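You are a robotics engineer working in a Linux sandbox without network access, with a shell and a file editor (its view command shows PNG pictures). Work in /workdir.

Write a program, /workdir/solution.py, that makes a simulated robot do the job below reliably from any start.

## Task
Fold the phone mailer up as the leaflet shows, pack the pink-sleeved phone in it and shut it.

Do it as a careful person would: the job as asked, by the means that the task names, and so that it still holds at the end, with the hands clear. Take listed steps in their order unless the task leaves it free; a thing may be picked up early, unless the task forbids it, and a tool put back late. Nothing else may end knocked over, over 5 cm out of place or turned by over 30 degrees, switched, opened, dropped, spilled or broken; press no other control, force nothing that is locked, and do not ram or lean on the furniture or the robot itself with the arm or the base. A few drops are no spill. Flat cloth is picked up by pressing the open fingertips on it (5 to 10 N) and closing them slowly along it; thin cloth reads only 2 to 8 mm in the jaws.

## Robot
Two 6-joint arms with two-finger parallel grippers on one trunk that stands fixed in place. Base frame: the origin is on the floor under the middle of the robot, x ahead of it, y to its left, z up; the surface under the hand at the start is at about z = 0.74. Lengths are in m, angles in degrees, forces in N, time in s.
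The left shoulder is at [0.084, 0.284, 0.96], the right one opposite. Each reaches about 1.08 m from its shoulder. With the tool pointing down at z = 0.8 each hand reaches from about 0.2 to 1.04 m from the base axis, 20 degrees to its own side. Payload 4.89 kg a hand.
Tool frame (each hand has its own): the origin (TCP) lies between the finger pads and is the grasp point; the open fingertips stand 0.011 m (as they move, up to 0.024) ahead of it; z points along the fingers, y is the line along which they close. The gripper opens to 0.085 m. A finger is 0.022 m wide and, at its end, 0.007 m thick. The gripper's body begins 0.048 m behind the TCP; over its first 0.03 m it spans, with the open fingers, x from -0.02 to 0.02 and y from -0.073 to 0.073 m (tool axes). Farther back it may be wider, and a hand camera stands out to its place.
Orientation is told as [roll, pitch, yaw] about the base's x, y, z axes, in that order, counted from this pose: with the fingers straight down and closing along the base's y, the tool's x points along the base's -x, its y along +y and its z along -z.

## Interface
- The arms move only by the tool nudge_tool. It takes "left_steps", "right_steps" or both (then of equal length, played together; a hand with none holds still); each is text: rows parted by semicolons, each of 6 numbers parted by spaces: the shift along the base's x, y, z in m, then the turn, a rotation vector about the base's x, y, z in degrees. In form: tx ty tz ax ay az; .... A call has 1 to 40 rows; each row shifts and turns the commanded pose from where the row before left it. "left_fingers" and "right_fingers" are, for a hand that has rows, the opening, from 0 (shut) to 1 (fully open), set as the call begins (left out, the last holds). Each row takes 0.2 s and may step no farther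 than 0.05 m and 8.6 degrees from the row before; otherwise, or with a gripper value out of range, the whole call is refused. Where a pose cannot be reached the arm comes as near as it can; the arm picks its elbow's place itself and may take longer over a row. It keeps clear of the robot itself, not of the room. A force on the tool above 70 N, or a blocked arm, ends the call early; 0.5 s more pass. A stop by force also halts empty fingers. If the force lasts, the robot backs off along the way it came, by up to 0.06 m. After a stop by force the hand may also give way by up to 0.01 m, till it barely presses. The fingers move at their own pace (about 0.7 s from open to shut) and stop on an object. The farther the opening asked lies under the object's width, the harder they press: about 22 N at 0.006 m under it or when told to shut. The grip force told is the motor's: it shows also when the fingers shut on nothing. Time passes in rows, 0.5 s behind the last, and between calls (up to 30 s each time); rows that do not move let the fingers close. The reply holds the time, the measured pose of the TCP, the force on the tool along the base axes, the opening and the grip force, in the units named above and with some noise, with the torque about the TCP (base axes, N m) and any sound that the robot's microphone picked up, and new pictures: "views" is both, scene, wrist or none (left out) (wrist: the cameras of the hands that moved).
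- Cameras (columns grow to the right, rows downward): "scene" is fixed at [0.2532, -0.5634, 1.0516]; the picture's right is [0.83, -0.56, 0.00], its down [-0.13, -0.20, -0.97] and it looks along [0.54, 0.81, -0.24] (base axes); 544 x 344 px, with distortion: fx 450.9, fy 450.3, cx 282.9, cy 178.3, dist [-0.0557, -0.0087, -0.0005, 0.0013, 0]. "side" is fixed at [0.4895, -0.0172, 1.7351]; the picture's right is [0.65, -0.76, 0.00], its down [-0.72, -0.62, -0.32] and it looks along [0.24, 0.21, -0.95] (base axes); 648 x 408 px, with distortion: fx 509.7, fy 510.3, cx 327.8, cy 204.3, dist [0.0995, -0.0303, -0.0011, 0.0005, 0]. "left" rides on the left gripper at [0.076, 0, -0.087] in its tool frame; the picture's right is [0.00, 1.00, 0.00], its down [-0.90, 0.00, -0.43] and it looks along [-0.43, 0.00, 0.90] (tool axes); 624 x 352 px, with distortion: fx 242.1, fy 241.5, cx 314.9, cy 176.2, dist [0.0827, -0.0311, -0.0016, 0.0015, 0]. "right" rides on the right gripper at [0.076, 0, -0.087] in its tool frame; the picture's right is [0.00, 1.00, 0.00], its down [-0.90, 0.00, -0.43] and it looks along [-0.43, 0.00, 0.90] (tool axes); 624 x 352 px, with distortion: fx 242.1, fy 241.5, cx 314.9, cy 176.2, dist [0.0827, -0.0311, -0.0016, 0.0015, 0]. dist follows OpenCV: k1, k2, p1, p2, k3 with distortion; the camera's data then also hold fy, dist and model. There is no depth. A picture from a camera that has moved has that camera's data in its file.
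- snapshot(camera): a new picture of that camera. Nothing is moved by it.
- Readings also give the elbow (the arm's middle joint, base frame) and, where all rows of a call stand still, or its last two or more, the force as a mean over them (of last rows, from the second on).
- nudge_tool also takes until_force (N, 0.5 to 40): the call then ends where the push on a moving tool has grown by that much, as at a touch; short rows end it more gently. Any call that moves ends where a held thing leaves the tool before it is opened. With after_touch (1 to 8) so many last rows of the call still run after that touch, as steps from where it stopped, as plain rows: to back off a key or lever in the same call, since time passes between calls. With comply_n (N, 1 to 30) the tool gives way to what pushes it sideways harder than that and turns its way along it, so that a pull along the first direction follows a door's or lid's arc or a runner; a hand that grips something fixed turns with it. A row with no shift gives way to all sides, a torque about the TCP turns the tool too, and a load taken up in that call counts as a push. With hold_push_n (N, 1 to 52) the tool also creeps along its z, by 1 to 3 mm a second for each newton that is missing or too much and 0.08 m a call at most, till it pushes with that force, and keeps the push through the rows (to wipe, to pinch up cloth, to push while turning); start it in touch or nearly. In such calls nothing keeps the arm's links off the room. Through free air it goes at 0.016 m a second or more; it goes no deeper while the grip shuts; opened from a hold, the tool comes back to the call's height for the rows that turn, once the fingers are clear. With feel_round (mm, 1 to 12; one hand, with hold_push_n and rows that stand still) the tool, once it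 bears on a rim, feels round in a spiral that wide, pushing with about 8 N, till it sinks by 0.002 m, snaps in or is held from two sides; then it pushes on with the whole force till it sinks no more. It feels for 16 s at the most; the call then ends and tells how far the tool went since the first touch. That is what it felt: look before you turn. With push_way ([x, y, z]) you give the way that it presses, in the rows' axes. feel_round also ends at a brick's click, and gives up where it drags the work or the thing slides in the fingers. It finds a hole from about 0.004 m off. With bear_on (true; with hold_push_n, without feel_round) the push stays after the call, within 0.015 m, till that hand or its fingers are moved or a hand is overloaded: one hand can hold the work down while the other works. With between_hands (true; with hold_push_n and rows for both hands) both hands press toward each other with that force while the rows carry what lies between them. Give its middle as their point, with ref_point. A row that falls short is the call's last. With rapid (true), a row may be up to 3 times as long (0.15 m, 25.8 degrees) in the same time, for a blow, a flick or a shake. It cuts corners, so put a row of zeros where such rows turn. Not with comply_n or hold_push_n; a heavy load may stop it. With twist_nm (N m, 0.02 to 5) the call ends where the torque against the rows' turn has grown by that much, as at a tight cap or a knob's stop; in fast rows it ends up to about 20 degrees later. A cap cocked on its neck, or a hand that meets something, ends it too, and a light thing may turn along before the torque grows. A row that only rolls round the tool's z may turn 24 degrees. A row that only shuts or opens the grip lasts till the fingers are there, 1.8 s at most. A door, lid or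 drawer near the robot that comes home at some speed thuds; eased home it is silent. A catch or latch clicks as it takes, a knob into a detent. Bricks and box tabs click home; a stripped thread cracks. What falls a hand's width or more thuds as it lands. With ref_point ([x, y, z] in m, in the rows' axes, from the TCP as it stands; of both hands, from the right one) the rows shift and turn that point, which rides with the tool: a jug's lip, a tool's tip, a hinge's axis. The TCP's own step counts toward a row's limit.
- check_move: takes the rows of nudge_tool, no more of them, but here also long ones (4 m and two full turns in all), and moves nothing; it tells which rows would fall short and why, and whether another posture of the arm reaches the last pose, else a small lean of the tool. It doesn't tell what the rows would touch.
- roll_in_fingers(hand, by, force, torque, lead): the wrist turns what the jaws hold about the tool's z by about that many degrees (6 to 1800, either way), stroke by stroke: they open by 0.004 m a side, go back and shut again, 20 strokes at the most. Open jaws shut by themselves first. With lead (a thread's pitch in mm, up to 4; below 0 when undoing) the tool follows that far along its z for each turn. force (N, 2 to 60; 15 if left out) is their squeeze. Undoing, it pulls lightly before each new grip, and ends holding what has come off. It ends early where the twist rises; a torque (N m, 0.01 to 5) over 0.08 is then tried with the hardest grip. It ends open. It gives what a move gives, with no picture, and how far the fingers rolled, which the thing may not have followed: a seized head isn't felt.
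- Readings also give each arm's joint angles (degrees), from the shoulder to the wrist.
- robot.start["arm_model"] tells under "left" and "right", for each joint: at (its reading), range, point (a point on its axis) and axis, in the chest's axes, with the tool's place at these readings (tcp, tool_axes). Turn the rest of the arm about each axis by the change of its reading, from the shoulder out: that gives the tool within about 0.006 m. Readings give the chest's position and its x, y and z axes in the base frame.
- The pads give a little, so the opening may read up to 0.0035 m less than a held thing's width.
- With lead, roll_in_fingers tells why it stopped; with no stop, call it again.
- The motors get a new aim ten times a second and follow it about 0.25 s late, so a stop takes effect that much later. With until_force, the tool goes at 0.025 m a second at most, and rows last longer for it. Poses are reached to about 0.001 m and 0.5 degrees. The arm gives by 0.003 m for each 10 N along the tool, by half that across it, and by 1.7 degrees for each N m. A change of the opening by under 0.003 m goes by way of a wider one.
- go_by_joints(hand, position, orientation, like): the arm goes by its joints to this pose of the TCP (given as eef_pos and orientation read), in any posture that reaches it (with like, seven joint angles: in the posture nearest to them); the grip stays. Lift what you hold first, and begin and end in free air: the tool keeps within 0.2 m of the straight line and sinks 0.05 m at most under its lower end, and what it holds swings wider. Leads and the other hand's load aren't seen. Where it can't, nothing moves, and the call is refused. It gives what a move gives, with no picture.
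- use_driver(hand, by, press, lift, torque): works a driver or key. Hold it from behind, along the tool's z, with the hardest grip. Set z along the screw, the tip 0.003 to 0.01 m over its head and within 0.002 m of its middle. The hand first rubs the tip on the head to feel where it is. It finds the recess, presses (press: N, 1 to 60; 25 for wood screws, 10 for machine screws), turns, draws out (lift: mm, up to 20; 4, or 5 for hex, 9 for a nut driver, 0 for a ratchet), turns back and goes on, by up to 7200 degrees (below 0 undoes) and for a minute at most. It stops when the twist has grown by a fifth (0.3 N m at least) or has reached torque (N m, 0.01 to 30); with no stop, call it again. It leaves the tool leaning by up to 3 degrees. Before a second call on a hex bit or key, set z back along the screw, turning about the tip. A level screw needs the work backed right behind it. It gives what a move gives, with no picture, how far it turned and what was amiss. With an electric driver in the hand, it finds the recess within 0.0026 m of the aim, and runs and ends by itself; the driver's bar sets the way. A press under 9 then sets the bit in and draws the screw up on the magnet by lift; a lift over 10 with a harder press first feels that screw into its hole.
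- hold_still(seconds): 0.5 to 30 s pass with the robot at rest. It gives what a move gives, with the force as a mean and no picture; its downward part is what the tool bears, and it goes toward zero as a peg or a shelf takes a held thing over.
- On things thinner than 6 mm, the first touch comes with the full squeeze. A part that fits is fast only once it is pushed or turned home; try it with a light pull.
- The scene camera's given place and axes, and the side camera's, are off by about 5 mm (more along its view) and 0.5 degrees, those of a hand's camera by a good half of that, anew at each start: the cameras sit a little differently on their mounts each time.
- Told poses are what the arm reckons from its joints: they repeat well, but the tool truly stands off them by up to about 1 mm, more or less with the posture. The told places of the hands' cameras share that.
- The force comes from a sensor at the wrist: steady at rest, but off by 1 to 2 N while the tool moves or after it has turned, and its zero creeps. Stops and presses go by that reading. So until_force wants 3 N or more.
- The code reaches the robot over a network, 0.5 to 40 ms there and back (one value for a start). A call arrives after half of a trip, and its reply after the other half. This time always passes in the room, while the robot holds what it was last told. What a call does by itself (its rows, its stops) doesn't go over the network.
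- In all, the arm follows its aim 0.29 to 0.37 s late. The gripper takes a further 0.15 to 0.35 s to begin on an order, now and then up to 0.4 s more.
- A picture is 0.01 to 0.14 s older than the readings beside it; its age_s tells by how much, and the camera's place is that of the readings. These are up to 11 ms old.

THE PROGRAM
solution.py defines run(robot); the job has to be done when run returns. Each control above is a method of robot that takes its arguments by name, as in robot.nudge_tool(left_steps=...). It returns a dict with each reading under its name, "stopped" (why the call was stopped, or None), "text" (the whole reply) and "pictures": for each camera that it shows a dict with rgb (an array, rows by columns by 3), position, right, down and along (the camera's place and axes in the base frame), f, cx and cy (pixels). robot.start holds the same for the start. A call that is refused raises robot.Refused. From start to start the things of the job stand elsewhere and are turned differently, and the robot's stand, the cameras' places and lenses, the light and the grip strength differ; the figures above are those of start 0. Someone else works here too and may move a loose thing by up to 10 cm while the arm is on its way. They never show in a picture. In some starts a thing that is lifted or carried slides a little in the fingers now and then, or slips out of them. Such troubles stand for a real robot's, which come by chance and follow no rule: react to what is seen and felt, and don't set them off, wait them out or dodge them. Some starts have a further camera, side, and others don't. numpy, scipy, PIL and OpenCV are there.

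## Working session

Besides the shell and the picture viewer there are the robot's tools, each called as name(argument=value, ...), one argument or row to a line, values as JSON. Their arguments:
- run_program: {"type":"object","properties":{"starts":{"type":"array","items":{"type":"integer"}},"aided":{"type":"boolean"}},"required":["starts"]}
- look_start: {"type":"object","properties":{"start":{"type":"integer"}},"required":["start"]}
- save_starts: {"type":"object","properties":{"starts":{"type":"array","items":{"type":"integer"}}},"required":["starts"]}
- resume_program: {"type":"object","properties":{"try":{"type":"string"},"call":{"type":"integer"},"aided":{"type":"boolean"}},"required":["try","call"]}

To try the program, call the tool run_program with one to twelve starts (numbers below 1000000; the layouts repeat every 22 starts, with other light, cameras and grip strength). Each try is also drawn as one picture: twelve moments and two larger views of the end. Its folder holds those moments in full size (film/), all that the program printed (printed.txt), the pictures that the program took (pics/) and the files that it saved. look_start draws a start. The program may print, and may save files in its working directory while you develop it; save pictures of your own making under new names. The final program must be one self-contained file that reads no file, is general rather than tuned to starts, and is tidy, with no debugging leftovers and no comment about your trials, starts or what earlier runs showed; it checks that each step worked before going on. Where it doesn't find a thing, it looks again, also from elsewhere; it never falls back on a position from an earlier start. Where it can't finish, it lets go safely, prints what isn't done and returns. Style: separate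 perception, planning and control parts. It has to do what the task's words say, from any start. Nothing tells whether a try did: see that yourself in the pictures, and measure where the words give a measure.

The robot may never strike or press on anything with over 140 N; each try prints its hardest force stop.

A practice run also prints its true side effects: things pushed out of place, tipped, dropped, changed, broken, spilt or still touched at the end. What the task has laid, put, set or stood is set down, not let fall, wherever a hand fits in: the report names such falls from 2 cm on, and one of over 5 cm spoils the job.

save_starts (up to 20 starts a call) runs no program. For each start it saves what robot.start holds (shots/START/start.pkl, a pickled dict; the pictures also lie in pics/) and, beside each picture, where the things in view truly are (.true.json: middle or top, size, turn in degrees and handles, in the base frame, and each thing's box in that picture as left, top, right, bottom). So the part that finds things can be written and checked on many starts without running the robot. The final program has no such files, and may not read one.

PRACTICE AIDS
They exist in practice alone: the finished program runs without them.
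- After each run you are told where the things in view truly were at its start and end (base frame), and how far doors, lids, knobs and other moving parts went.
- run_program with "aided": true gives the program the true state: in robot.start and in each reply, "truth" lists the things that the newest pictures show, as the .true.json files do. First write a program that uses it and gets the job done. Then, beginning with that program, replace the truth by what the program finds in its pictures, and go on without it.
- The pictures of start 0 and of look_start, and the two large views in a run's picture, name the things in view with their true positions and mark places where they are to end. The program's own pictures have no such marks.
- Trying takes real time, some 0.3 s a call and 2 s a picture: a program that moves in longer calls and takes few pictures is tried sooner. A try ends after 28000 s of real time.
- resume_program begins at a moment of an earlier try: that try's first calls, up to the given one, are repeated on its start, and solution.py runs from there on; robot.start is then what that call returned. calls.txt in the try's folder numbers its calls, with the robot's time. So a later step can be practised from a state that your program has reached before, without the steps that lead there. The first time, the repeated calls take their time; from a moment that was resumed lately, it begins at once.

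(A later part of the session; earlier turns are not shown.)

```bash
cd /workdir && cat src/f_job.py
```

```text
# ============================================================================
# Control: the job
# ============================================================================

class Workplace:
    """Keeps track of the mailer and the phone, and puts them where they are needed."""

    def __init__(self, robot):
        self.arms, self.cameras = Arms(robot), Cameras(robot)
        middle = np.mean([self.arms.pose(hand)[0] for hand in HANDS], 0)
        self.box = Frame((*middle[:2], TABLE_HEIGHT), 0)
        self.views = self.phone = self.table = self.stations = None
        self.stage, self.flat, self.rolled, self.resting = 0, True, [], set()

    @property
    def station(self):
        return self.stations[self.stage]

    def hands(self):
        """Both hands, the working one first."""
        if self.stations:
            return self.station.hand, other(self.station.hand)
        return sorted(HANDS, key=lambda hand: np.linalg.norm(SHOULDERS[hand] - self.box.origin))

    def travel(self, hand, pose, grip=None, speed=40):
        """Go to a pose of the base frame through free air."""
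        way = [] if self.flat else way_round(self.box, self.arms.pose(hand)[0], pose[0])
        self.arms.move(hand, [(point, pose[1]) for point in way] + [pose], grip, speed)
        self.resting.discard(hand)

    def rest(self, hand):
        """Draw the hand back toward its shoulder, out of the other one's way."""
        if hand not in self.resting:
            self.travel(hand, lookout_pose(hand, self.box.origin, 400))
            self.resting.add(hand)

    def look_from(self, hand, pose):
        self.rest(other(hand))
        self.travel(hand, pose, grip=MAX_OPENING)
        return self.look(hand)

    def look(self, hand):
        self.arms.steady(hand)
        return self.cameras.view(hand)

    def seek(self, find, views, what):
        """What `find` makes of the views; till it succeeds, the hands add views from other places."""
        lookouts = [(hand, lookout_pose(hand, self.box.origin, distance, turn))
                    for hand in self.hands() for distance in (480, 680) for turn in (0, -55, -110, 55, 110)]
        lookouts = [(hand, pose) for hand, pose in lookouts if strain(hand, [pose]) < 10]
        while (found := find(views)) is None:
            if not lookouts:
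                raise Trouble(f'{what} was not found')
            views.append(self.look_from(*lookouts.pop(0)))
        return found

    def survey(self):
        height = self.box.origin[2]
        self.views = [self.cameras.view(name) for name in (*HANDS, 'scene')]
        self.box = self.seek(lambda views: find_blank(views, height), self.views, 'the mailer')
        self.cameras.balance(self.views, self.box)
        self.table = self.seek(lambda views: find_table(views, self.box), self.views, "the table's edge")
        self.locate_box()
        self.locate_phone(self.views)
        self.stations = plan_stations(self.box, self.table, self.phone)

    def track_box(self, view, distance, angle):
        """Update the box's frame from the view; False if the box is not near where it was."""
        edges = blank_edges() if self.flat else tray_edges(self.rolled)
        frame, (agreeing,) = fit_edges([view], edges, search_edges(view, edges, self.box, distance, angle))
        if agreeing < (25 if self.flat else 12):
            return False
        self.box = frame
        if self.flat:
            self.cameras.balance([view], frame)
        return True

    def locate_box(self, hand=None):
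        """Find the box from high above, also if it has been moved."""
        def find(views):
            if self.track_box(views[-1], 40, 16) or self.track_box(views[-1], 128, 44):
                return self.box
            if self.flat and (blank := find_blank(views, self.box.origin[2])):
                self.box = blank
                return self.box if self.track_box(views[-1], 24, 8) else None
            return None

        hand = hand or self.hands()[0]
        pose = overlook_pose(hand, self.box.to_base(55 * Y))
        front = self.box.pose_to_base(inside_view())
        if not self.flat and strain(hand, [front]) < 20:
            pose = front
        self.seek(find, [self.look_from(hand, pose)], 'the mailer')

    def locate_phone(self, views):
        """Find the phone roughly in the views, then exactly from above."""
        height = self.box.origin[2]

        def find(views):
            sightings = list(filter(None, (find_phone(view, height) for view in views if view not in used)))
            used.extend(views)
            for sighting in sorted(sightings, key=lambda sighting: not sighting.whole):
                if found := self.look_at_phone(sighting.frame.origin):
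                    return found
            return None

        used = []
        self.phone = self.seek(find, views, 'the phone')

    def look_at_phone(self, near):
        """The phone's frame, if a hand sees all of it around this point."""
        for back in (70, 20, 150):
            hand = min(HANDS, key=lambda hand: np.linalg.norm(SHOULDERS[hand] - near) + 150 * (hand in self.resting))
            pose, height = overlook_pose(hand, near, back), self.box.origin[2]
            if not self.flat and (np.abs(self.box.from_base(near)[:2]) < (100, 56)).all():
                hand, pose, height = self.station.hand, self.box.pose_to_base(inside_view()), height + CARD
            sighting = find_phone(self.look_from(hand, pose), height)
            if sighting is None:
                return None
            if sighting.whole and np.linalg.norm(sighting.frame.origin - near) < 60:
                return sighting.frame
            near = sighting.frame.origin
        return None

    def is_packed(self, phone):
        corners = phone.to_base(grid([-0.5, 0.5], [-0.5, 0.5], [0]) * (PHONE_LENGTH, PHONE_WIDTH, 0))
        return (np.abs(self.box.from_base(corners)[:, :2]) < (86, 50)).all()

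    def clear_the_way(self):
        """Park the phone elsewhere if it lies where the mailer has to go."""
        def find(views):
            table = find_table(views, self.box)
            return table and plan_parking(self.phone, table, self.box, self.stations)

        if in_the_way(self.phone, self.box, self.stations):
            self.bring_phone(self.seek(find, self.views, 'a free place for the phone'))

    def bring_phone(self, goal, above=80 * Z):
        """Set the phone down at the goal, coming from this point above it."""
        for _ in range(5):
            self.phone = self.look_at_phone(self.phone.origin)
            if self.phone is None:
                self.locate_phone([self.cameras.view('scene')])
            transfer = plan_transfer(self.phone, goal, sorted(HANDS, key=lambda hand: hand in self.resting))
            if transfer is None:
                raise Trouble('the phone is out of reach')
            if self.transfer_phone(*transfer, above):
                self.phone = goal
                return
        raise Trouble('the phone could not be carried')

    def transfer_phone(self, hand, take, put, above):
        """False if the fingers missed the phone or lost it."""
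        def holding():
            return abs(self.arms.opening(hand) - PHONE_WIDTH) < 5

        arms = self.arms
        self.rest(other(hand))
        self.travel(hand, raised(take, 80 * Z), grip=MAX_OPENING)
        arms.move(hand, [raised(take, 24 * Z)])
        if not arms.move(hand, [take], speed=4, until_force=7):
            arms.move(hand, [take] * 5, grip=PHONE_WIDTH - 7)
        if holding():
            arms.move(hand, [raised(take, 80 * Z)], speed=20)
        if holding():
            self.travel(hand, raised(put, above), speed=25)
        carried = holding()
        if carried:
            arms.move(hand, [raised(put, 12 * Z)], speed=12)
            carried = holding()
        if carried:
            arms.move(hand, [raised(put, -5 * Z)], speed=1.5, until_force=3.5)
        arms.move(hand, [arms.pose(hand)] * 4, grip=max(PHONE_WIDTH + 10, arms.opening(hand)))
        arms.move(hand, [raised(arms.pose(hand), 20 * Z), raised(arms.pose(hand), above)], speed=20)
        return carried

    def settle(self):
        """Bring the box to the stage's station, unless the arms can work well where it lies."""
        def cost(frame):
            return cost_at(frame, self.stations, self.stage, self.table.edge)

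        good = cost(self.station.frame) + 4 if self.flat else np.inf
        for stroke in range(24):
            if cost(self.box) < good + stroke:
                return
            goal = Frame((*self.station.frame.origin[:2], self.box.origin[2]), self.station.frame.yaw)
            self.locate_box(self.drag(goal) if self.flat else self.carry(goal))
        raise Trouble('the mailer could not be brought within reach')

    def drag(self, goal):
        hand, poses, end = plan_drag(self.box, goal, self.table.edge, self.hands())
        self.rest(other(hand))
        self.travel(hand, raised(poses[0], 70 * Z), grip=MAX_OPENING)
        self.arms.touch_down(hand, self.box.origin[2] + CARD, 11)
        level = self.arms.pose(hand)[0][2]
        self.arms.move(hand, [(vec(*point[:2], level), axes) for point, axes in poses[1:]], speed=12)
        self.arms.shift(hand, 12 * Z, speed=6)
        self.arms.shift(hand, 60 * Z)
        self.box = end
        return hand

    def carry(self, goal):
        hand, poses, end = plan_carry(self.box, goal, self.hands())
        self.rest(other(hand))
        self.travel(hand, raised(poses[0], 90 * Z), grip=40)
        self.arms.move(hand, [poses[0]], speed=15)
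        self.arms.move(hand, [poses[0]] * 4, grip=0)
        if self.arms.opening(hand) > 1.5:
            self.arms.move(hand, [raised(pose, 16 * Z) for pose in poses], speed=12)
            self.arms.move(hand, [poses[-1]], speed=4)
            self.box = end
        self.arms.move(hand, [self.arms.pose(hand)] * 3, grip=30)
        self.arms.shift(hand, 90 * Z, speed=20)
        return hand

    def calibrate(self):
        """Feel the table's height, and learn from the flat blank how the working hands' cameras sit."""
        roles = {station.hand: station.side for station in self.stations[::-1]}
        for _ in range(3):
            self.settle()
            views, heights = [], []
            for hand, side in roles.items():
                views += [self.look_from(hand, pose) for pose in map(self.box.pose_to_base, survey_poses(side))
                          if strain(hand, [pose]) < 20]
                self.travel(hand, self.box.pose_to_base((vec(40 * side, 0, 60), attitude(FRONT))), grip=0)
                heights.append(self.arms.touch_down(hand, self.box.origin[2] + CARD, 5) - CARD)
                self.arms.shift(hand, 80 * Z)
            self.cameras.balance(views, self.box)
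            frame = Frame((*self.box.origin[:2], np.mean(heights)), self.box.yaw)
            frame, agreeing = fit_edges(views, blank_edges(), search_edges(views[0], blank_edges(), frame, 16, 4), True)
            if min(agreeing) > 30:
                self.box = frame
                self.cameras.mounts.update({view.name: view.mount for view in views})
                return
            self.locate_box()
        raise Trouble("the blank's edges could not be measured")


class Job(Workplace):
    """The folds, each with a check, while the other hand pins the box down."""

    def __init__(self, robot):
        super().__init__(robot)
        self.holder = None

    def steps(self):
        """What is to be done, in the leaflet's order."""
        ears, side = ('fold in two ears', self.fold_ears), ('roll and lock a side wall', self.roll_side)
        wing = ('fold a wing of the lid', self.fold_wing)
        turns = [('go to the other side', partial(self.begin_stage, stage)) for stage in range(4)]
        return [('find the mailer and the phone', self.survey), ('make room', self.clear_the_way),
                ('lay the blank within reach', self.calibrate),
                ('raise the back wall', partial(self.raise_wall, back_wall_fold, back_wall_hold)),
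                ('raise the front wall', partial(self.raise_wall, front_wall_fold, front_wall_hold)),
                ears, turns[1], ears, side, turns[2], side, wing, turns[3], wing,
                ('fold the tuck flap', self.fold_flap), ('pack the phone', self.pack_phone),
                ('shut the lid', self.shut_lid)]

    # ---- the working hand

    def work(self, *moves):
        for move in moves:
            self.arms.move(self.station.hand, list(map(self.box.pose_to_base, move.poses)), move.grip, move.speed)
            if move.dwell:
                self.arms.wait(move.dwell)

    def felt(self):
        """The force on the working hand, in the box's axes."""
        return self.arms.force(self.station.hand) @ self.box.axes

    def park(self, pose=None, grip=0):
        """Take the working hand to its parking place, and turn it there like the pose."""
        hand = self.station.hand
        point, axes = self.box.pose_to_base(park_pose(self.station.side))
        if hand in self.resting or self.holder is None:
            self.travel(hand, (point, axes), grip)
        present = self.arms.pose(hand)[1]
        self.arms.move(hand, [(point, present), (point, axes if pose is None else self.box.axes @ pose[1])], grip)

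    def perform(self, moves):
        """Work through moves that begin afresh from the parking place."""
        self.park(moves[0].poses[0], moves[0].grip)
        self.work(*moves)

    def easiest(self, fold):
        """The variant of a fold in the fingers that the working arm reaches better."""
        side, hand = self.station.side, self.station.hand
        return min((fold(side, flip) for flip in (0, 180)), key=lambda variant: strain(
            hand, poses_via(park_pose(side)[0], sum(variant, [])), self.box))

    # ---- the holding hand

    def hold(self, kind):
        """Pin the box down with this kind of hold, and measure where it then lies."""
        if self.holder and self.holder[1] is kind:
            return
        for _ in range(4):
            self.release()
            self.park()
            if not self.track_box(self.look(self.station.hand), 24, 8):
                self.locate_box()
            before = self.box
            self.settle()
            if self.box is before and self.pin(kind):
                seen = self.track_box(self.cameras.view(self.station.hand), 12, 4)
                distance, angle = self.box.gap(before)
                if seen and distance < 6 and angle < 3:
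                    return
        raise Trouble('the box could not be held')

    def pin(self, kind):
        """False if the holding finger does not bear where the box should be."""
        arms, hand, hold = self.arms, other(self.station.hand), kind(self.station.side)
        above, near, down = (self.box.pose_to_base(move.poses[0]) for move in hold_moves(hold))
        self.travel(hand, (self.box.to_base(wait_point(self.station.side)), above[1]), grip=0)
        arms.steady(hand)
        self.holder = hand, kind
        arms.move(hand, [above])
        arms.move(hand, [near], speed=10)
        zero = arms.force(hand)
        arms.move(hand, [down], speed=3)
        arms.press(hand, self.box.axes @ hold.force, zero)
        return abs(arms.measured(hand)[0][2] - (down[0][2] + 3)) < 3.5 and (arms.force(hand) - zero)[2] > 20

    def release(self):
        if self.holder:
            (hand, kind), self.holder = self.holder, None
            above, axes = self.box.pose_to_base(hold_moves(kind(self.station.side))[0].poses[0])
            point = self.arms.measured(hand)[0]
            self.arms.move(hand, [(point, axes), (point + 12 * Z, axes)], speed=8)
            self.arms.move(hand, [(above, axes), (self.box.to_base(wait_point(self.station.side)), axes)])

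    # ---- the steps

    def begin_stage(self, stage):
        self.park()
        self.release()
        self.stage = stage
        self.settle()

    def lift_edge(self, lift):
        """Lift a panel by its edge, far enough that it stays a little raised."""
        for force in lift.force * vec(1, 1.15, 1.3):
            self.perform([lift.approach()])
            zero, squeeze = self.felt(), 0.3 * force
            for _ in range(5):
                self.work(Move([lift.pose(0, squeeze)], speed=5))
                missing = force - (self.felt() - zero) @ lift.normal
                if abs(missing) < 1.5:
                    break
                squeeze += np.clip(0.42 * missing, -3, 3)
            self.work(lift.lift(squeeze))
            loaded = self.felt()
            self.work(lift.leave())
            if np.linalg.norm(self.felt() - loaded) > 2.5:
                return
        raise Trouble('the finger kept losing the edge')

    def overfold(self, overfold):
        """Press the wall till it truly is at the overfold's angle; False if no wall is felt."""
        hand, angle, zero = self.station.hand, overfold.top + 6, self.felt()
        self.work(overfold.sweep(overfold.start, angle))
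        for _ in range(4):
            missing = overfold.top - overfold.wall_angle(self.box.pose_from_base(self.arms.measured(hand)))
            if missing < 1.5 or angle > overfold.top + 24:
                break
            self.work(Move([overfold.pose(angle + min(5, 0.7 * missing)), overfold.pose(angle + min(10, 1.4 * missing))]))
            angle += min(10, 1.4 * missing)
        pressed = np.linalg.norm(self.felt() - zero) > 5
        if pressed:
            self.arms.wait(25)
        self.work(overfold.sweep(angle, 75))
        return pressed

    def raise_wall(self, kind, hold):
        self.hold(hold)
        self.flat = False
        fold = kind(self.station.side)
        for _ in range(3):
            self.lift_edge(fold.lift)
            self.work(*fold.rise)
            raised_up = self.overfold(fold.overfold)
            self.work(fold.leave)
            if raised_up:
                return
        raise Trouble('the wall did not rise')

    def fold_ears(self):
        """Sweep both ears of the side in, till each can be felt standing where the side wall will cover it."""
        self.hold(base_hold)
        ends = [-1, 1]
        for _ in range(3):
            for end in ends:
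                self.perform(ear_moves(self.station.side, end))
            ends = [end for end in (1, -1) if not self.press_ear(end)]
            if not ends:
                return
        raise Trouble('an ear did not stay folded')

    def press_ear(self, end):
        approach, press, leave = upright_moves(self.station.side, end)
        self.perform([approach])
        zero = self.felt()
        self.work(press)
        felt = (self.felt() - zero)[2] > 2.5
        self.work(leave)
        return felt

    def roll_side(self):
        self.hold(base_hold)
        side = self.station.side
        self.lift_edge(side_lift(side))
        self.work(*side_raise_moves(side))
        clicks = self.arms.clicks
        for _ in range(3):
            self.perform(side_roll_moves(side))
            self.perform(side_seat_moves(side))
            if self.arms.clicks >= clicks + 2:
                self.rolled.append(side)
                return
        raise Trouble("the side wall's tabs did not click into their slots")

    def fold_in_fingers(self, fold):
        self.hold(base_hold)
        for _ in range(3):
            take, rest = self.easiest(fold)
            self.perform(take)
            if 1.5 < self.arms.opening(self.station.hand) < 5:
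                return self.work(*rest)
            self.work(Move(take[-1].poses, grip=take[0].grip), Move(take[0].poses[::-1]))
        raise Trouble('the fingers did not get hold of the panel')

    def fold_wing(self):
        self.fold_in_fingers(wing_fold)

    def fold_flap(self):
        self.fold_in_fingers(flap_fold)

    def pack_phone(self):
        self.park()
        self.release()
        for _ in range(3):
            goal = Frame(self.box.to_base(vec(0, -3, CARD)), self.box.yaw)
            self.bring_phone(goal, self.box.axes @ vec(0, -25, 80))
            if (phone := self.look_at_phone(goal.origin)) and self.is_packed(phone):
                return
        raise Trouble('the phone does not lie in the box')

    def shut_lid(self):
        self.hold(rim_hold)
        side = self.station.side
        moves = shut_moves(side)
        for _ in range(2):
            self.perform(moves)
            self.park()
            self.release()
            self.rest(other(self.station.hand))
            self.arms.wait(5)
            view = self.look(self.station.hand)
            if self.track_box(view, 24, 8) and looks_shut(view, self.box, side):
                return
            self.hold(rim_hold)
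        raise Trouble('the lid does not stay shut')

    def let_go(self):
        """Leave everything lying, with both hands clear."""
        working = [hand for hand in HANDS if not (self.holder and self.holder[0] == hand)]
        for action in (*(partial(self.withdraw, hand) for hand in working), self.release,
                       *(partial(self.rest, hand) for hand in HANDS)):
            with suppress(Trouble, self.arms.robot.Refused):
                action()

    def withdraw(self, hand):
        """Set down or let go of what the hand holds, and raise it."""
        arms = self.arms
        if arms.opening(hand) > arms.grip[hand] + 1.5:
            if arms.opening(hand) > PHONE_WIDTH - 5:
                arms.shift(hand, -TRAVEL_HEIGHT * Z, speed=5, until_force=4)
            arms.move(hand, [arms.measured(hand)] * 4, grip=min(arms.opening(hand) + 12, MAX_OPENING))
        height = arms.pose(hand)[0][2] - self.box.origin[2]
        if height < 160:
            arms.shift(hand, (160 - height) * Z, speed=15)


def run(robot):
    job = Job(robot)
    todo = job.steps()
    try:
        while todo:
            todo[0][1]()
            todo.pop(0)
        print('The phone is packed and the mailer is shut.')
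    except (Trouble, robot.Refused) as trouble:
        print(f'Stopped: {trouble}. Not done: {"; ".join(name for name, _ in todo)}.')
    job.let_go()
```

```bash
cd /workdir && cat src/b_see.py src/e_control.py
```

```text
# ============================================================================
# Perception
# ============================================================================

# Hues are (log red/blue, log green^2/(red*blue)), counted from the table's grey.
CARD_HUE = vec(0.40, 0.055)
MAP_CELL = 5.0
MAP_X, MAP_Y = np.arange(-100, 1400, MAP_CELL), np.arange(-1200, 1200, MAP_CELL)

# Points along edges of the mailer: place, outward direction, and the heights of
# the edge's foot and top.
Edges = namedtuple('Edges', 'points outward foot top')
# The frame on the table's near edge, the y at which the table begins and ends
# in that frame, and a map of where it is bare.
Table = namedtuple('Table', 'edge first last bare')
# The phone's frame, x along it, and whether all of it was seen.
Sighting = namedtuple('Sighting', 'frame whole')


def edges_along(lines):
    """Edges from lines (start, end, foot, top) that have the mailer on their left."""
    rows = []
    for start, end, foot, top in lines:
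        start, end = vec(*start, 0), vec(*end, 0)
        length = np.linalg.norm(end - start)
        if length >= 15:
            way = unit(end - start)
            rows += [(start + way * d, np.cross(way, Z), foot, top) for d in steps(3, length - 3, 3)]
    return Edges(*map(np.array, zip(*rows)))


def blank_edges():
    ends = np.roll(OUTLINE, -1, 0)
    return edges_along((a, b, 0, CARD) for a, b in zip(OUTLINE[:-1], ends))


def tray_edges(rolled):
    """The edges that are fixed to the base once the walls stand and these sides are rolled."""
    lines = [((-98, -60.5), (98, -60.5), 1, 53)]
    for side in (1, -1):
        if side in rolled:
            lines.append(((104.5 * side, -56 * side), (104.5 * side, 56 * side), 1, RIM))
        else:
            corners = side * np.array(INNER_WALL)
            lines += [(a, b, 0, CARD) for a, b in zip(corners, corners[1:])]
    return edges_along(lines)


def table_grey(hues):
    """The least warm of the common, nearly neutral hues."""
    counts, warm, green = np.histogram2d(*hues.T, (45, 24), ((-0.15, 0.3), (-0.1, 0.14)))
    counts = cv2.GaussianBlur(counts, (0, 0), 1.5)
    peaks = (counts == cv2.dilate(counts, np.ones((9, 9)))) & (counts >= 0.15 * counts.max())
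    i, j = np.argwhere(peaks)[0]
    return vec(warm[i], green[j]) + 0.005


class View:
    """A picture with its camera, and what the colours of its pixels say."""

    def __init__(self, name, picture, mount, grey=None):
        self.name, self.picture, self.mount = name, picture, mount
        rgb = cv2.GaussianBlur(np.asarray(picture['rgb'], np.float32), (0, 0), 0.8) + 1
        red, green, blue = np.moveaxis(np.log(rgb), 2, 0)
        self.hues = np.dstack([red - blue, 2 * green - red - blue])
        self.light = rgb.max(2) / np.percentile(rgb.max(2), 80)
        self.lit = self.light > 0.3
        self.classify(table_grey(self.hues[self.lit]) if grey is None else grey)

    def classify(self, grey):
        self.grey = grey
        warm, green = np.moveaxis(self.hues - grey, 2, 0)
        self.warmth = np.where(self.light > 0.1, np.clip(warm / CARD_HUE[0], -0.2, 1), np.nan)
        self.card = self.lit & (np.hypot(warm - CARD_HUE[0], green - CARD_HUE[1]) < 0.13)
        self.bare = self.lit & (warm < 0.14) & (np.abs(green + 0.3 * np.minimum(warm, 0)) < 0.09)
        self.pink = (self.light > 0.6) & (green < -0.28) & (warm > 0.05) & (warm < 0.6)

    def balance(self, blank):
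        """Take the camera's colour cast from the flat blank; False if too little of it shows."""
        points = blank.to_base(grid(steps(-130, 130, 10), steps(-90, 200, 10), [CARD]))
        hues = np.array([self.sample(np.where(self.lit, self.hues[..., i], np.nan), points) for i in (0, 1)])
        if np.isfinite(hues).mean() < 0.25:
            return False
        self.classify(np.nanmedian(hues, 1) - CARD_HUE)
        return True

    def camera(self, mount=None):
        """Position and axes, corrected by the mount's shift and turn."""
        mount = self.mount if mount is None else mount
        axes = np.array([self.picture[name] for name in ('right', 'down', 'along')])
        return 1000 * np.array(self.picture['position']) + mount[:3] @ axes, rotation(mount[3:]) @ axes

    def rays(self, points):
        position, axes = self.camera()
        return (points - position) @ axes.T

    def sample(self, image, points):
        """The image's values where the points are seen; NaN outside of the picture."""
        lens, rays = self.picture, self.rays(np.asarray(points, float))
        depth = np.where(rays[..., 2] > 1, rays[..., 2], np.nan)
        x, y = rays[..., 0] / depth, rays[..., 1] / depth
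        k1, k2, p1, p2, k3 = lens.get('dist', np.zeros(5))
        r2 = x * x + y * y
        scale = np.where(r2 < 2.4, 1 + r2 * (k1 + r2 * (k2 + r2 * k3)), np.nan)
        u = lens['f'] * (x * scale + 2 * p1 * x * y + p2 * (r2 + 2 * x * x)) + lens['cx']
        v = lens.get('fy', lens['f']) * (y * scale + p1 * (r2 + 2 * y * y) + 2 * p2 * x * y) + lens['cy']
        u, v = (np.nan_to_num(w, nan=-9).reshape(-1, w.shape[-1]).astype(np.float32) for w in (u, v))
        values = cv2.remap(np.asarray(image, np.float32), u, v, cv2.INTER_LINEAR, borderValue=np.nan)
        return values.reshape(depth.shape)

    def share(self, mask, points):
        """Which share of the points that can be seen lies in the mask."""
        values = self.sample(np.where(self.lit, mask, np.nan), points)
        seen = np.isfinite(values)
        return values[seen].mean() if seen.mean() > 0.3 else np.nan

    def silhouette(self, edges, frame):
        """The edges' points at the height at which they bound the mailer in this view."""
        eye = frame.from_base(self.camera()[0])
        facing = ((eye - edges.points) * edges.outward).sum(1) > 0
        return edges.points + np.where(facing, edges.foot, edges.top)[:, None] * Z


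def map_points(height):
    return grid(MAP_X, MAP_Y, [height]).reshape(len(MAP_X), len(MAP_Y), 3)


def map_of(views, kind, height):
    """A plan of the table's plane: the share of the views in which each cell is of this kind."""
    layers = np.array([view.sample(np.where(view.lit, getattr(view, kind), np.nan), map_points(height))
                       for view in views])
    return (np.nansum(layers, 0) / np.maximum(np.isfinite(layers).sum(0), 1)).astype(np.float32)


def map_lookup(plan, points):
    i = np.rint((points[..., 0] - MAP_X[0]) / MAP_CELL).astype(int)
    j = np.rint((points[..., 1] - MAP_Y[0]) / MAP_CELL).astype(int)
    return plan[np.clip(i, 0, plan.shape[0] - 1), np.clip(j, 0, plan.shape[1] - 1)]


def find_blank(views, height):
    """The rough frame of the flat blank anywhere on the table, or None."""
    evidence = map_of(views, 'card', height) - map_of(views, 'bare', height)
    half, best = 64, (0.0, None)
    for yaw in range(0, 360, 4):
        corners = spin(np.c_[OUTLINE, 0 * OUTLINE[:, 0]], vec(yaw))[0, :, 1::-1] / MAP_CELL + half
        inside = cv2.fillPoly(np.zeros((2 * half + 1,) * 2, np.float32), [np.rint(corners).astype(np.int32)], 1)
        around = cv2.dilate(inside, np.ones((13, 13))) - inside
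        scores = cv2.filter2D(evidence, -1, (inside / inside.sum() - around / around.sum()) / 2,
                              borderType=cv2.BORDER_CONSTANT)
        i, j = np.unravel_index(scores.argmax(), scores.shape)
        if scores[i, j] > best[0]:
            best = scores[i, j], Frame((MAP_X[i], MAP_Y[j], height), yaw)
    return best[1] if best[0] > 0.45 else None


def search_edges(view, edges, frame, distance, angle):
    """The frame near the given one that best puts card inside of the edges and none outside."""
    points, outward = view.silhouette(edges, frame)[::3], edges.outward[::3]
    shifts = np.arange(-distance, distance + 1, 4.0)
    origins = frame.origin + grid(shifts, shifts, [0])
    best = -np.inf, frame
    for yaw in frame.yaw + np.arange(-angle, angle + 1, 2.0):
        inner, outer = (view.sample(view.warmth, spin(points + way * outward, vec(yaw)) + origins[:, None])
                        for way in (-4, 4))
        scores = np.nansum(np.clip(inner - outer, 0, 1) ** 2, 1)
        if scores.max() > best[0]:
            best = scores.max(), Frame(origins[scores.argmax()], yaw)
    return best[1]


def trace_edges(view, edges, frame, width):
    """Which edge points show within this width of their place, their heights and their rays."""
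    points = view.silhouette(edges, frame)
    offsets = np.arange(-width - 4, width + 4.1, 0.5)
    profiles = view.sample(view.warmth, frame.to_base(points[:, None] + offsets[:, None] * edges.outward[:, None]))
    means = np.lib.stride_tricks.sliding_window_view(profiles, 8, 1).mean(-1)
    inner, outer = means[:, :-9], means[:, 9:]
    fall = np.nan_to_num(np.where(inner > 0.6, inner - outer, 0))
    peak = fall.argmax(1)
    found = np.flatnonzero((fall.max(1) > 0.4) & (peak > 0) & (peak < fall.shape[1] - 1))
    seen = points[found] + offsets[8 + peak[found], None] * edges.outward[found]
    return found, points[found, 2], view.rays(frame.to_base(seen))


def fit_edges(views, edges, frame, calibrate=False):
    """Fit the frame, and with calibrate the cameras' mounts, to the edges in the views.

    Returns the frame and, for each view, how many edge points agree with it in
    the direction, x or y, that has fewer of them.
    """
    names = sorted({view.name for view in views}) if calibrate else []
    spread = np.tile([3, 3, 3, 0.3, 0.3, 0.3], len(names))

    def mount_of(view, values):
        return values[3:].reshape(-1, 6)[names.index(view.name)] if calibrate else view.mount

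    def misses(values):
        trial, parts = Frame((*values[:2], frame.origin[2]), values[2]), []
        for view, (found, heights, rays) in zip(views, traces):
            position, axes = view.camera(mount_of(view, values))
            ways = rays @ axes
            hits = position + ways * ((trial.origin[2] + heights - position[2]) / ways[:, 2])[:, None]
            parts.append(((trial.from_base(hits) - edges.points[found]) * edges.outward[found]).sum(1))
        return parts

    def residuals(values):
        miss = np.concatenate(misses(values))
        return np.r_[np.sign(miss) * np.sqrt(np.log1p(miss ** 2)), 2 * values[3:] / spread,
                     0.05 * (values[:3] - first[:3])]

    values = first = np.r_[frame.origin[:2], frame.yaw, 0 * spread]
    for width in (9, 5, 3):
        for view in views:
            view.mount = mount_of(view, values)
        traces = [trace_edges(view, edges, frame, width) for view in views]
        values = least_squares(residuals, values, x_scale='jac', max_nfev=30).x
        frame = Frame((*values[:2], frame.origin[2]), values[2])
    for view in views:
        view.mount = mount_of(view, values)
    return frame, [int((np.abs(edges.outward[found[np.abs(miss) < 1.5], :2]) > 0.7).sum(0).min())
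                   for miss, (found, _, _) in zip(misses(values), traces)]


def find_table(views, blank):
    """The table with its edge between robot and blank, or None."""
    height = blank.origin[2]
    bare = map_of(views, 'bare', height)
    top = np.minimum(bare + map_of(views, 'card', height) + map_of(views, 'pink', height), 1)
    beyond = map_of(views, 'lit', height) - top
    line = grid([0], np.arange(-450, 451, 10.0), [0])
    depths = np.arange(40, 420, 2.0)
    best, edge = 0.2, None
    for yaw in azimuth(blank.origin) + np.arange(-75, 75, 0.5):
        inward = heading(yaw)
        points = spin(line, vec(yaw)) + (blank.origin - depths[:, None] * inward)[:, None]
        scores = sum(map_lookup(top, points + way * inward) * map_lookup(beyond, points - way * inward)
                     for way in (3, 7, 15)).mean(1) / 3
        if scores.max() > best:
            best, edge = scores.max(), Frame(blank.origin - depths[scores.argmax()] * inward, yaw)
    if edge is None:
        return None
    along = np.arange(-1000, 1001, 10.0)
    shares = map_lookup(top, edge.to_base(grid(steps(30, 330, 10), along, [0]))).reshape(-1, len(along))
    off = along[shares.mean(0) < 0.6]
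    return Table(edge, max([-1000, *off[off < -220]]), min([1000, *off[off > 220]]), bare)


def find_phone(view, height, near=None):
    """The phone's frame, x along it, where it lies on a surface of this height; or None."""
    level = height + PHONE_HEIGHT - 2
    if near is None:
        pink = cv2.blur(map_of([view], 'pink', level), (21, 21))
        near = map_points(level)[np.unravel_index(pink.argmax(), pink.shape)]
    cells = np.arange(-130, 131, 2.0)
    points = grid(near[0] + cells, near[1] + cells, [level])
    pink = np.nan_to_num(view.sample(view.pink, points.reshape(len(cells), -1, 3))) > 0.5
    pink = cv2.morphologyEx(pink.astype(np.uint8), cv2.MORPH_OPEN, np.ones((3, 3), np.uint8))
    if pink.sum() < 350:
        return None
    corners = cv2.boxPoints(cv2.minAreaRect(points[pink.ravel() > 0, :2].astype(np.float32)))
    across, along = sorted([corners[1] - corners[0], corners[2] - corners[1]], key=np.linalg.norm)
    whole = abs(np.linalg.norm(across) - PHONE_WIDTH) < 14 and abs(np.linalg.norm(along) - PHONE_LENGTH) < 22
    return Sighting(Frame((*corners.mean(0), height), azimuth(along)), whole)


def looks_shut(view, box, side):
    """Whether nothing stands up from the box, or shows of the phone, in a view from this side."""
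    over_lid = grid(steps(-80, 80, 10), steps(20, 50, 10), steps(120, 150, 10))
    over_rim = grid([-90 * side], steps(-45, -5, 5), steps(74, 84, 2))
    inside = grid(steps(-60, 60, 10), steps(-30, 30, 10), [PHONE_HEIGHT])
    return all(view.share(mask, box.to_base(points)) < 0.35
               for mask, points in ((view.card, over_lid), (view.card, over_rim), (view.pink, inside)))


# ============================================================================
# Control: the arms and the cameras
# ============================================================================

MAX_OPENING = 85.0
GIVE = 0.36     # mm that an arm gives for each N
TOOL_DOWN = np.diag([-1.0, 1.0, -1.0])


class Arms:
    """Moves the fingertips through poses of the base frame."""

    def __init__(self, robot):
        self.robot, self.reading = robot, robot.start
        self.aim = {hand: self.tcp(hand) for hand in HANDS}
        self.grip = {hand: self.opening(hand) for hand in HANDS}
        self.clicks = 0

    def tcp(self, hand):
        turn = Rotation.from_euler('xyz', self.reading[hand + '_orientation'], degrees=True)
        return 1000 * vec(*self.reading[hand + '_eef_pos']), turn.as_matrix() @ TOOL_DOWN

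    def opening(self, hand):
        return np.clip(1000 * self.reading[hand + '_opening'], 0, MAX_OPENING)

    def force(self, hand):
        return vec(*self.reading[hand + '_ft_force'])

    def pose(self, hand):
        """The fingertips' commanded pose."""
        point, axes = self.aim[hand]
        return point + axes[:, 2] * tip_ahead(self.grip[hand]), axes

    def measured(self, hand):
        point, axes = self.tcp(hand)
        return point + axes[:, 2] * tip_ahead(self.opening(hand)), axes

    def take(self, reply):
        self.reading = reply
        self.clicks += sum(line.count('click') for line in re.findall(r'heard:.*', reply['text']))

    def wait(self, seconds):
        self.take(self.robot.hold_still(seconds=seconds))

    def move(self, hand, poses, grip=None, speed=40, until_force=None):
        """Pass the poses; True if a touch of until_force ended that."""
        if grip is not None:
            self.grip[hand] = grip
        path = [self.pose(hand)]
        for pose in poses:
            path += glide(hand, path[-1], pose, speed)
        path = [(point - axes[:, 2] * tip_ahead(self.grip[hand]), axes) for point, axes in path[1:]]
        options = {} if until_force is None else {'until_force': until_force}
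        if grip is not None:
            options[hand + '_fingers'] = grip / MAX_OPENING
        while path:
            held = self.aim[other(hand)]
            stop = self.send({hand: path[:40]}, options)
            options.pop(hand + '_fingers', None)
            if not stop:
                path = path[40:]
            elif 'left the tool' in stop:
                path = path[int(re.search(r'row (\d+)', stop).group(1)) - 1:]
                self.recover({hand: path.pop(0), other(hand): held})
            elif until_force and 'limit' not in stop:
                return True
            else:
                raise Trouble(stop)
        miss = np.linalg.norm(self.tcp(hand)[0] - self.aim[hand][0])
        if miss > 12 + 0.7 * np.linalg.norm(self.force(hand)):
            self.aim[hand] = self.tcp(hand)
            raise Trouble(f'the {hand} hand fell {miss:.0f} mm short')
        return False

    def steady(self, hand):
        """Let the hand come to rest in free air, and count its aim from where it then is."""
        self.move(hand, [self.pose(hand)] * 2)
        self.aim[hand] = self.tcp(hand)

    def shift(self, hand, by, **options):
        return self.move(hand, [raised(self.pose(hand), by)], **options)

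    def send(self, paths, options):
        """One call with a row for each of the TCPs' poses; why it was stopped, if it was."""
        rows = {}
        for hand, path in paths.items():
            rows[hand + '_steps'] = ';'.join(
                ' '.join(f'{value:.6f}' for value in (*(b[0] - a[0]) / 1000, *rotvec_of(b[1] @ a[1].T)))
                for a, b in zip([self.aim[hand], *path], path))
        self.take(self.robot.nudge_tool(**rows, **options))
        if self.reading['stopped']:
            self.aim = {hand: self.tcp(hand) for hand in HANDS}
        else:
            self.aim.update({hand: path[-1] for hand, path in paths.items()})
        return self.reading['stopped']

    def recover(self, goals):
        """Take up both TCPs' aims again: any stop drops them, and with that the holding hand's press."""
        for _ in range(3):
            paths = {hand: glide(hand, self.aim[hand], goal, 6) for hand, goal in goals.items()}
            rows = max(map(len, paths.values()))
            stop = self.send({hand: path + path[-1:] * (rows - len(path)) for hand, path in paths.items()}, {})
            if not stop:
                return
        raise Trouble(stop)

    def press(self, hand, force, zero):
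        """Shift the hand till it feels this force."""
        for _ in range(3):
            missing = force - (self.force(hand) - zero)
            if np.abs(missing).max() < 2:
                break
            self.shift(hand, -GIVE * missing, speed=4)

    def touch_down(self, hand, height, force):
        """Lower the hand till it bears on something at about this height; that thing's true height."""
        point, axes = self.pose(hand)
        self.move(hand, [(vec(*point[:2], height + 14), axes)], speed=15)
        zero = self.force(hand)
        if not self.shift(hand, -28 * Z, speed=1.5, until_force=4):
            raise Trouble('nothing was under the fingers')
        self.press(hand, (self.force(hand) - zero) * (1, 1, 0) + force * Z, zero)
        return self.measured(hand)[0][2]


class Cameras:
    """Takes views, and keeps what is known of each camera's mount and colour cast."""

    def __init__(self, robot):
        self.robot, self.mounts, self.greys = robot, {}, {}

    def view(self, name):
        picture = self.robot.snapshot(camera=name)['pictures'][name]
        return View(name, picture, self.mounts.get(name, np.zeros(6)), self.greys.get(name))

    def balance(self, views, blank):
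        for view in views:
            if view.balance(blank):
                self.greys[view.name] = view.grey
```

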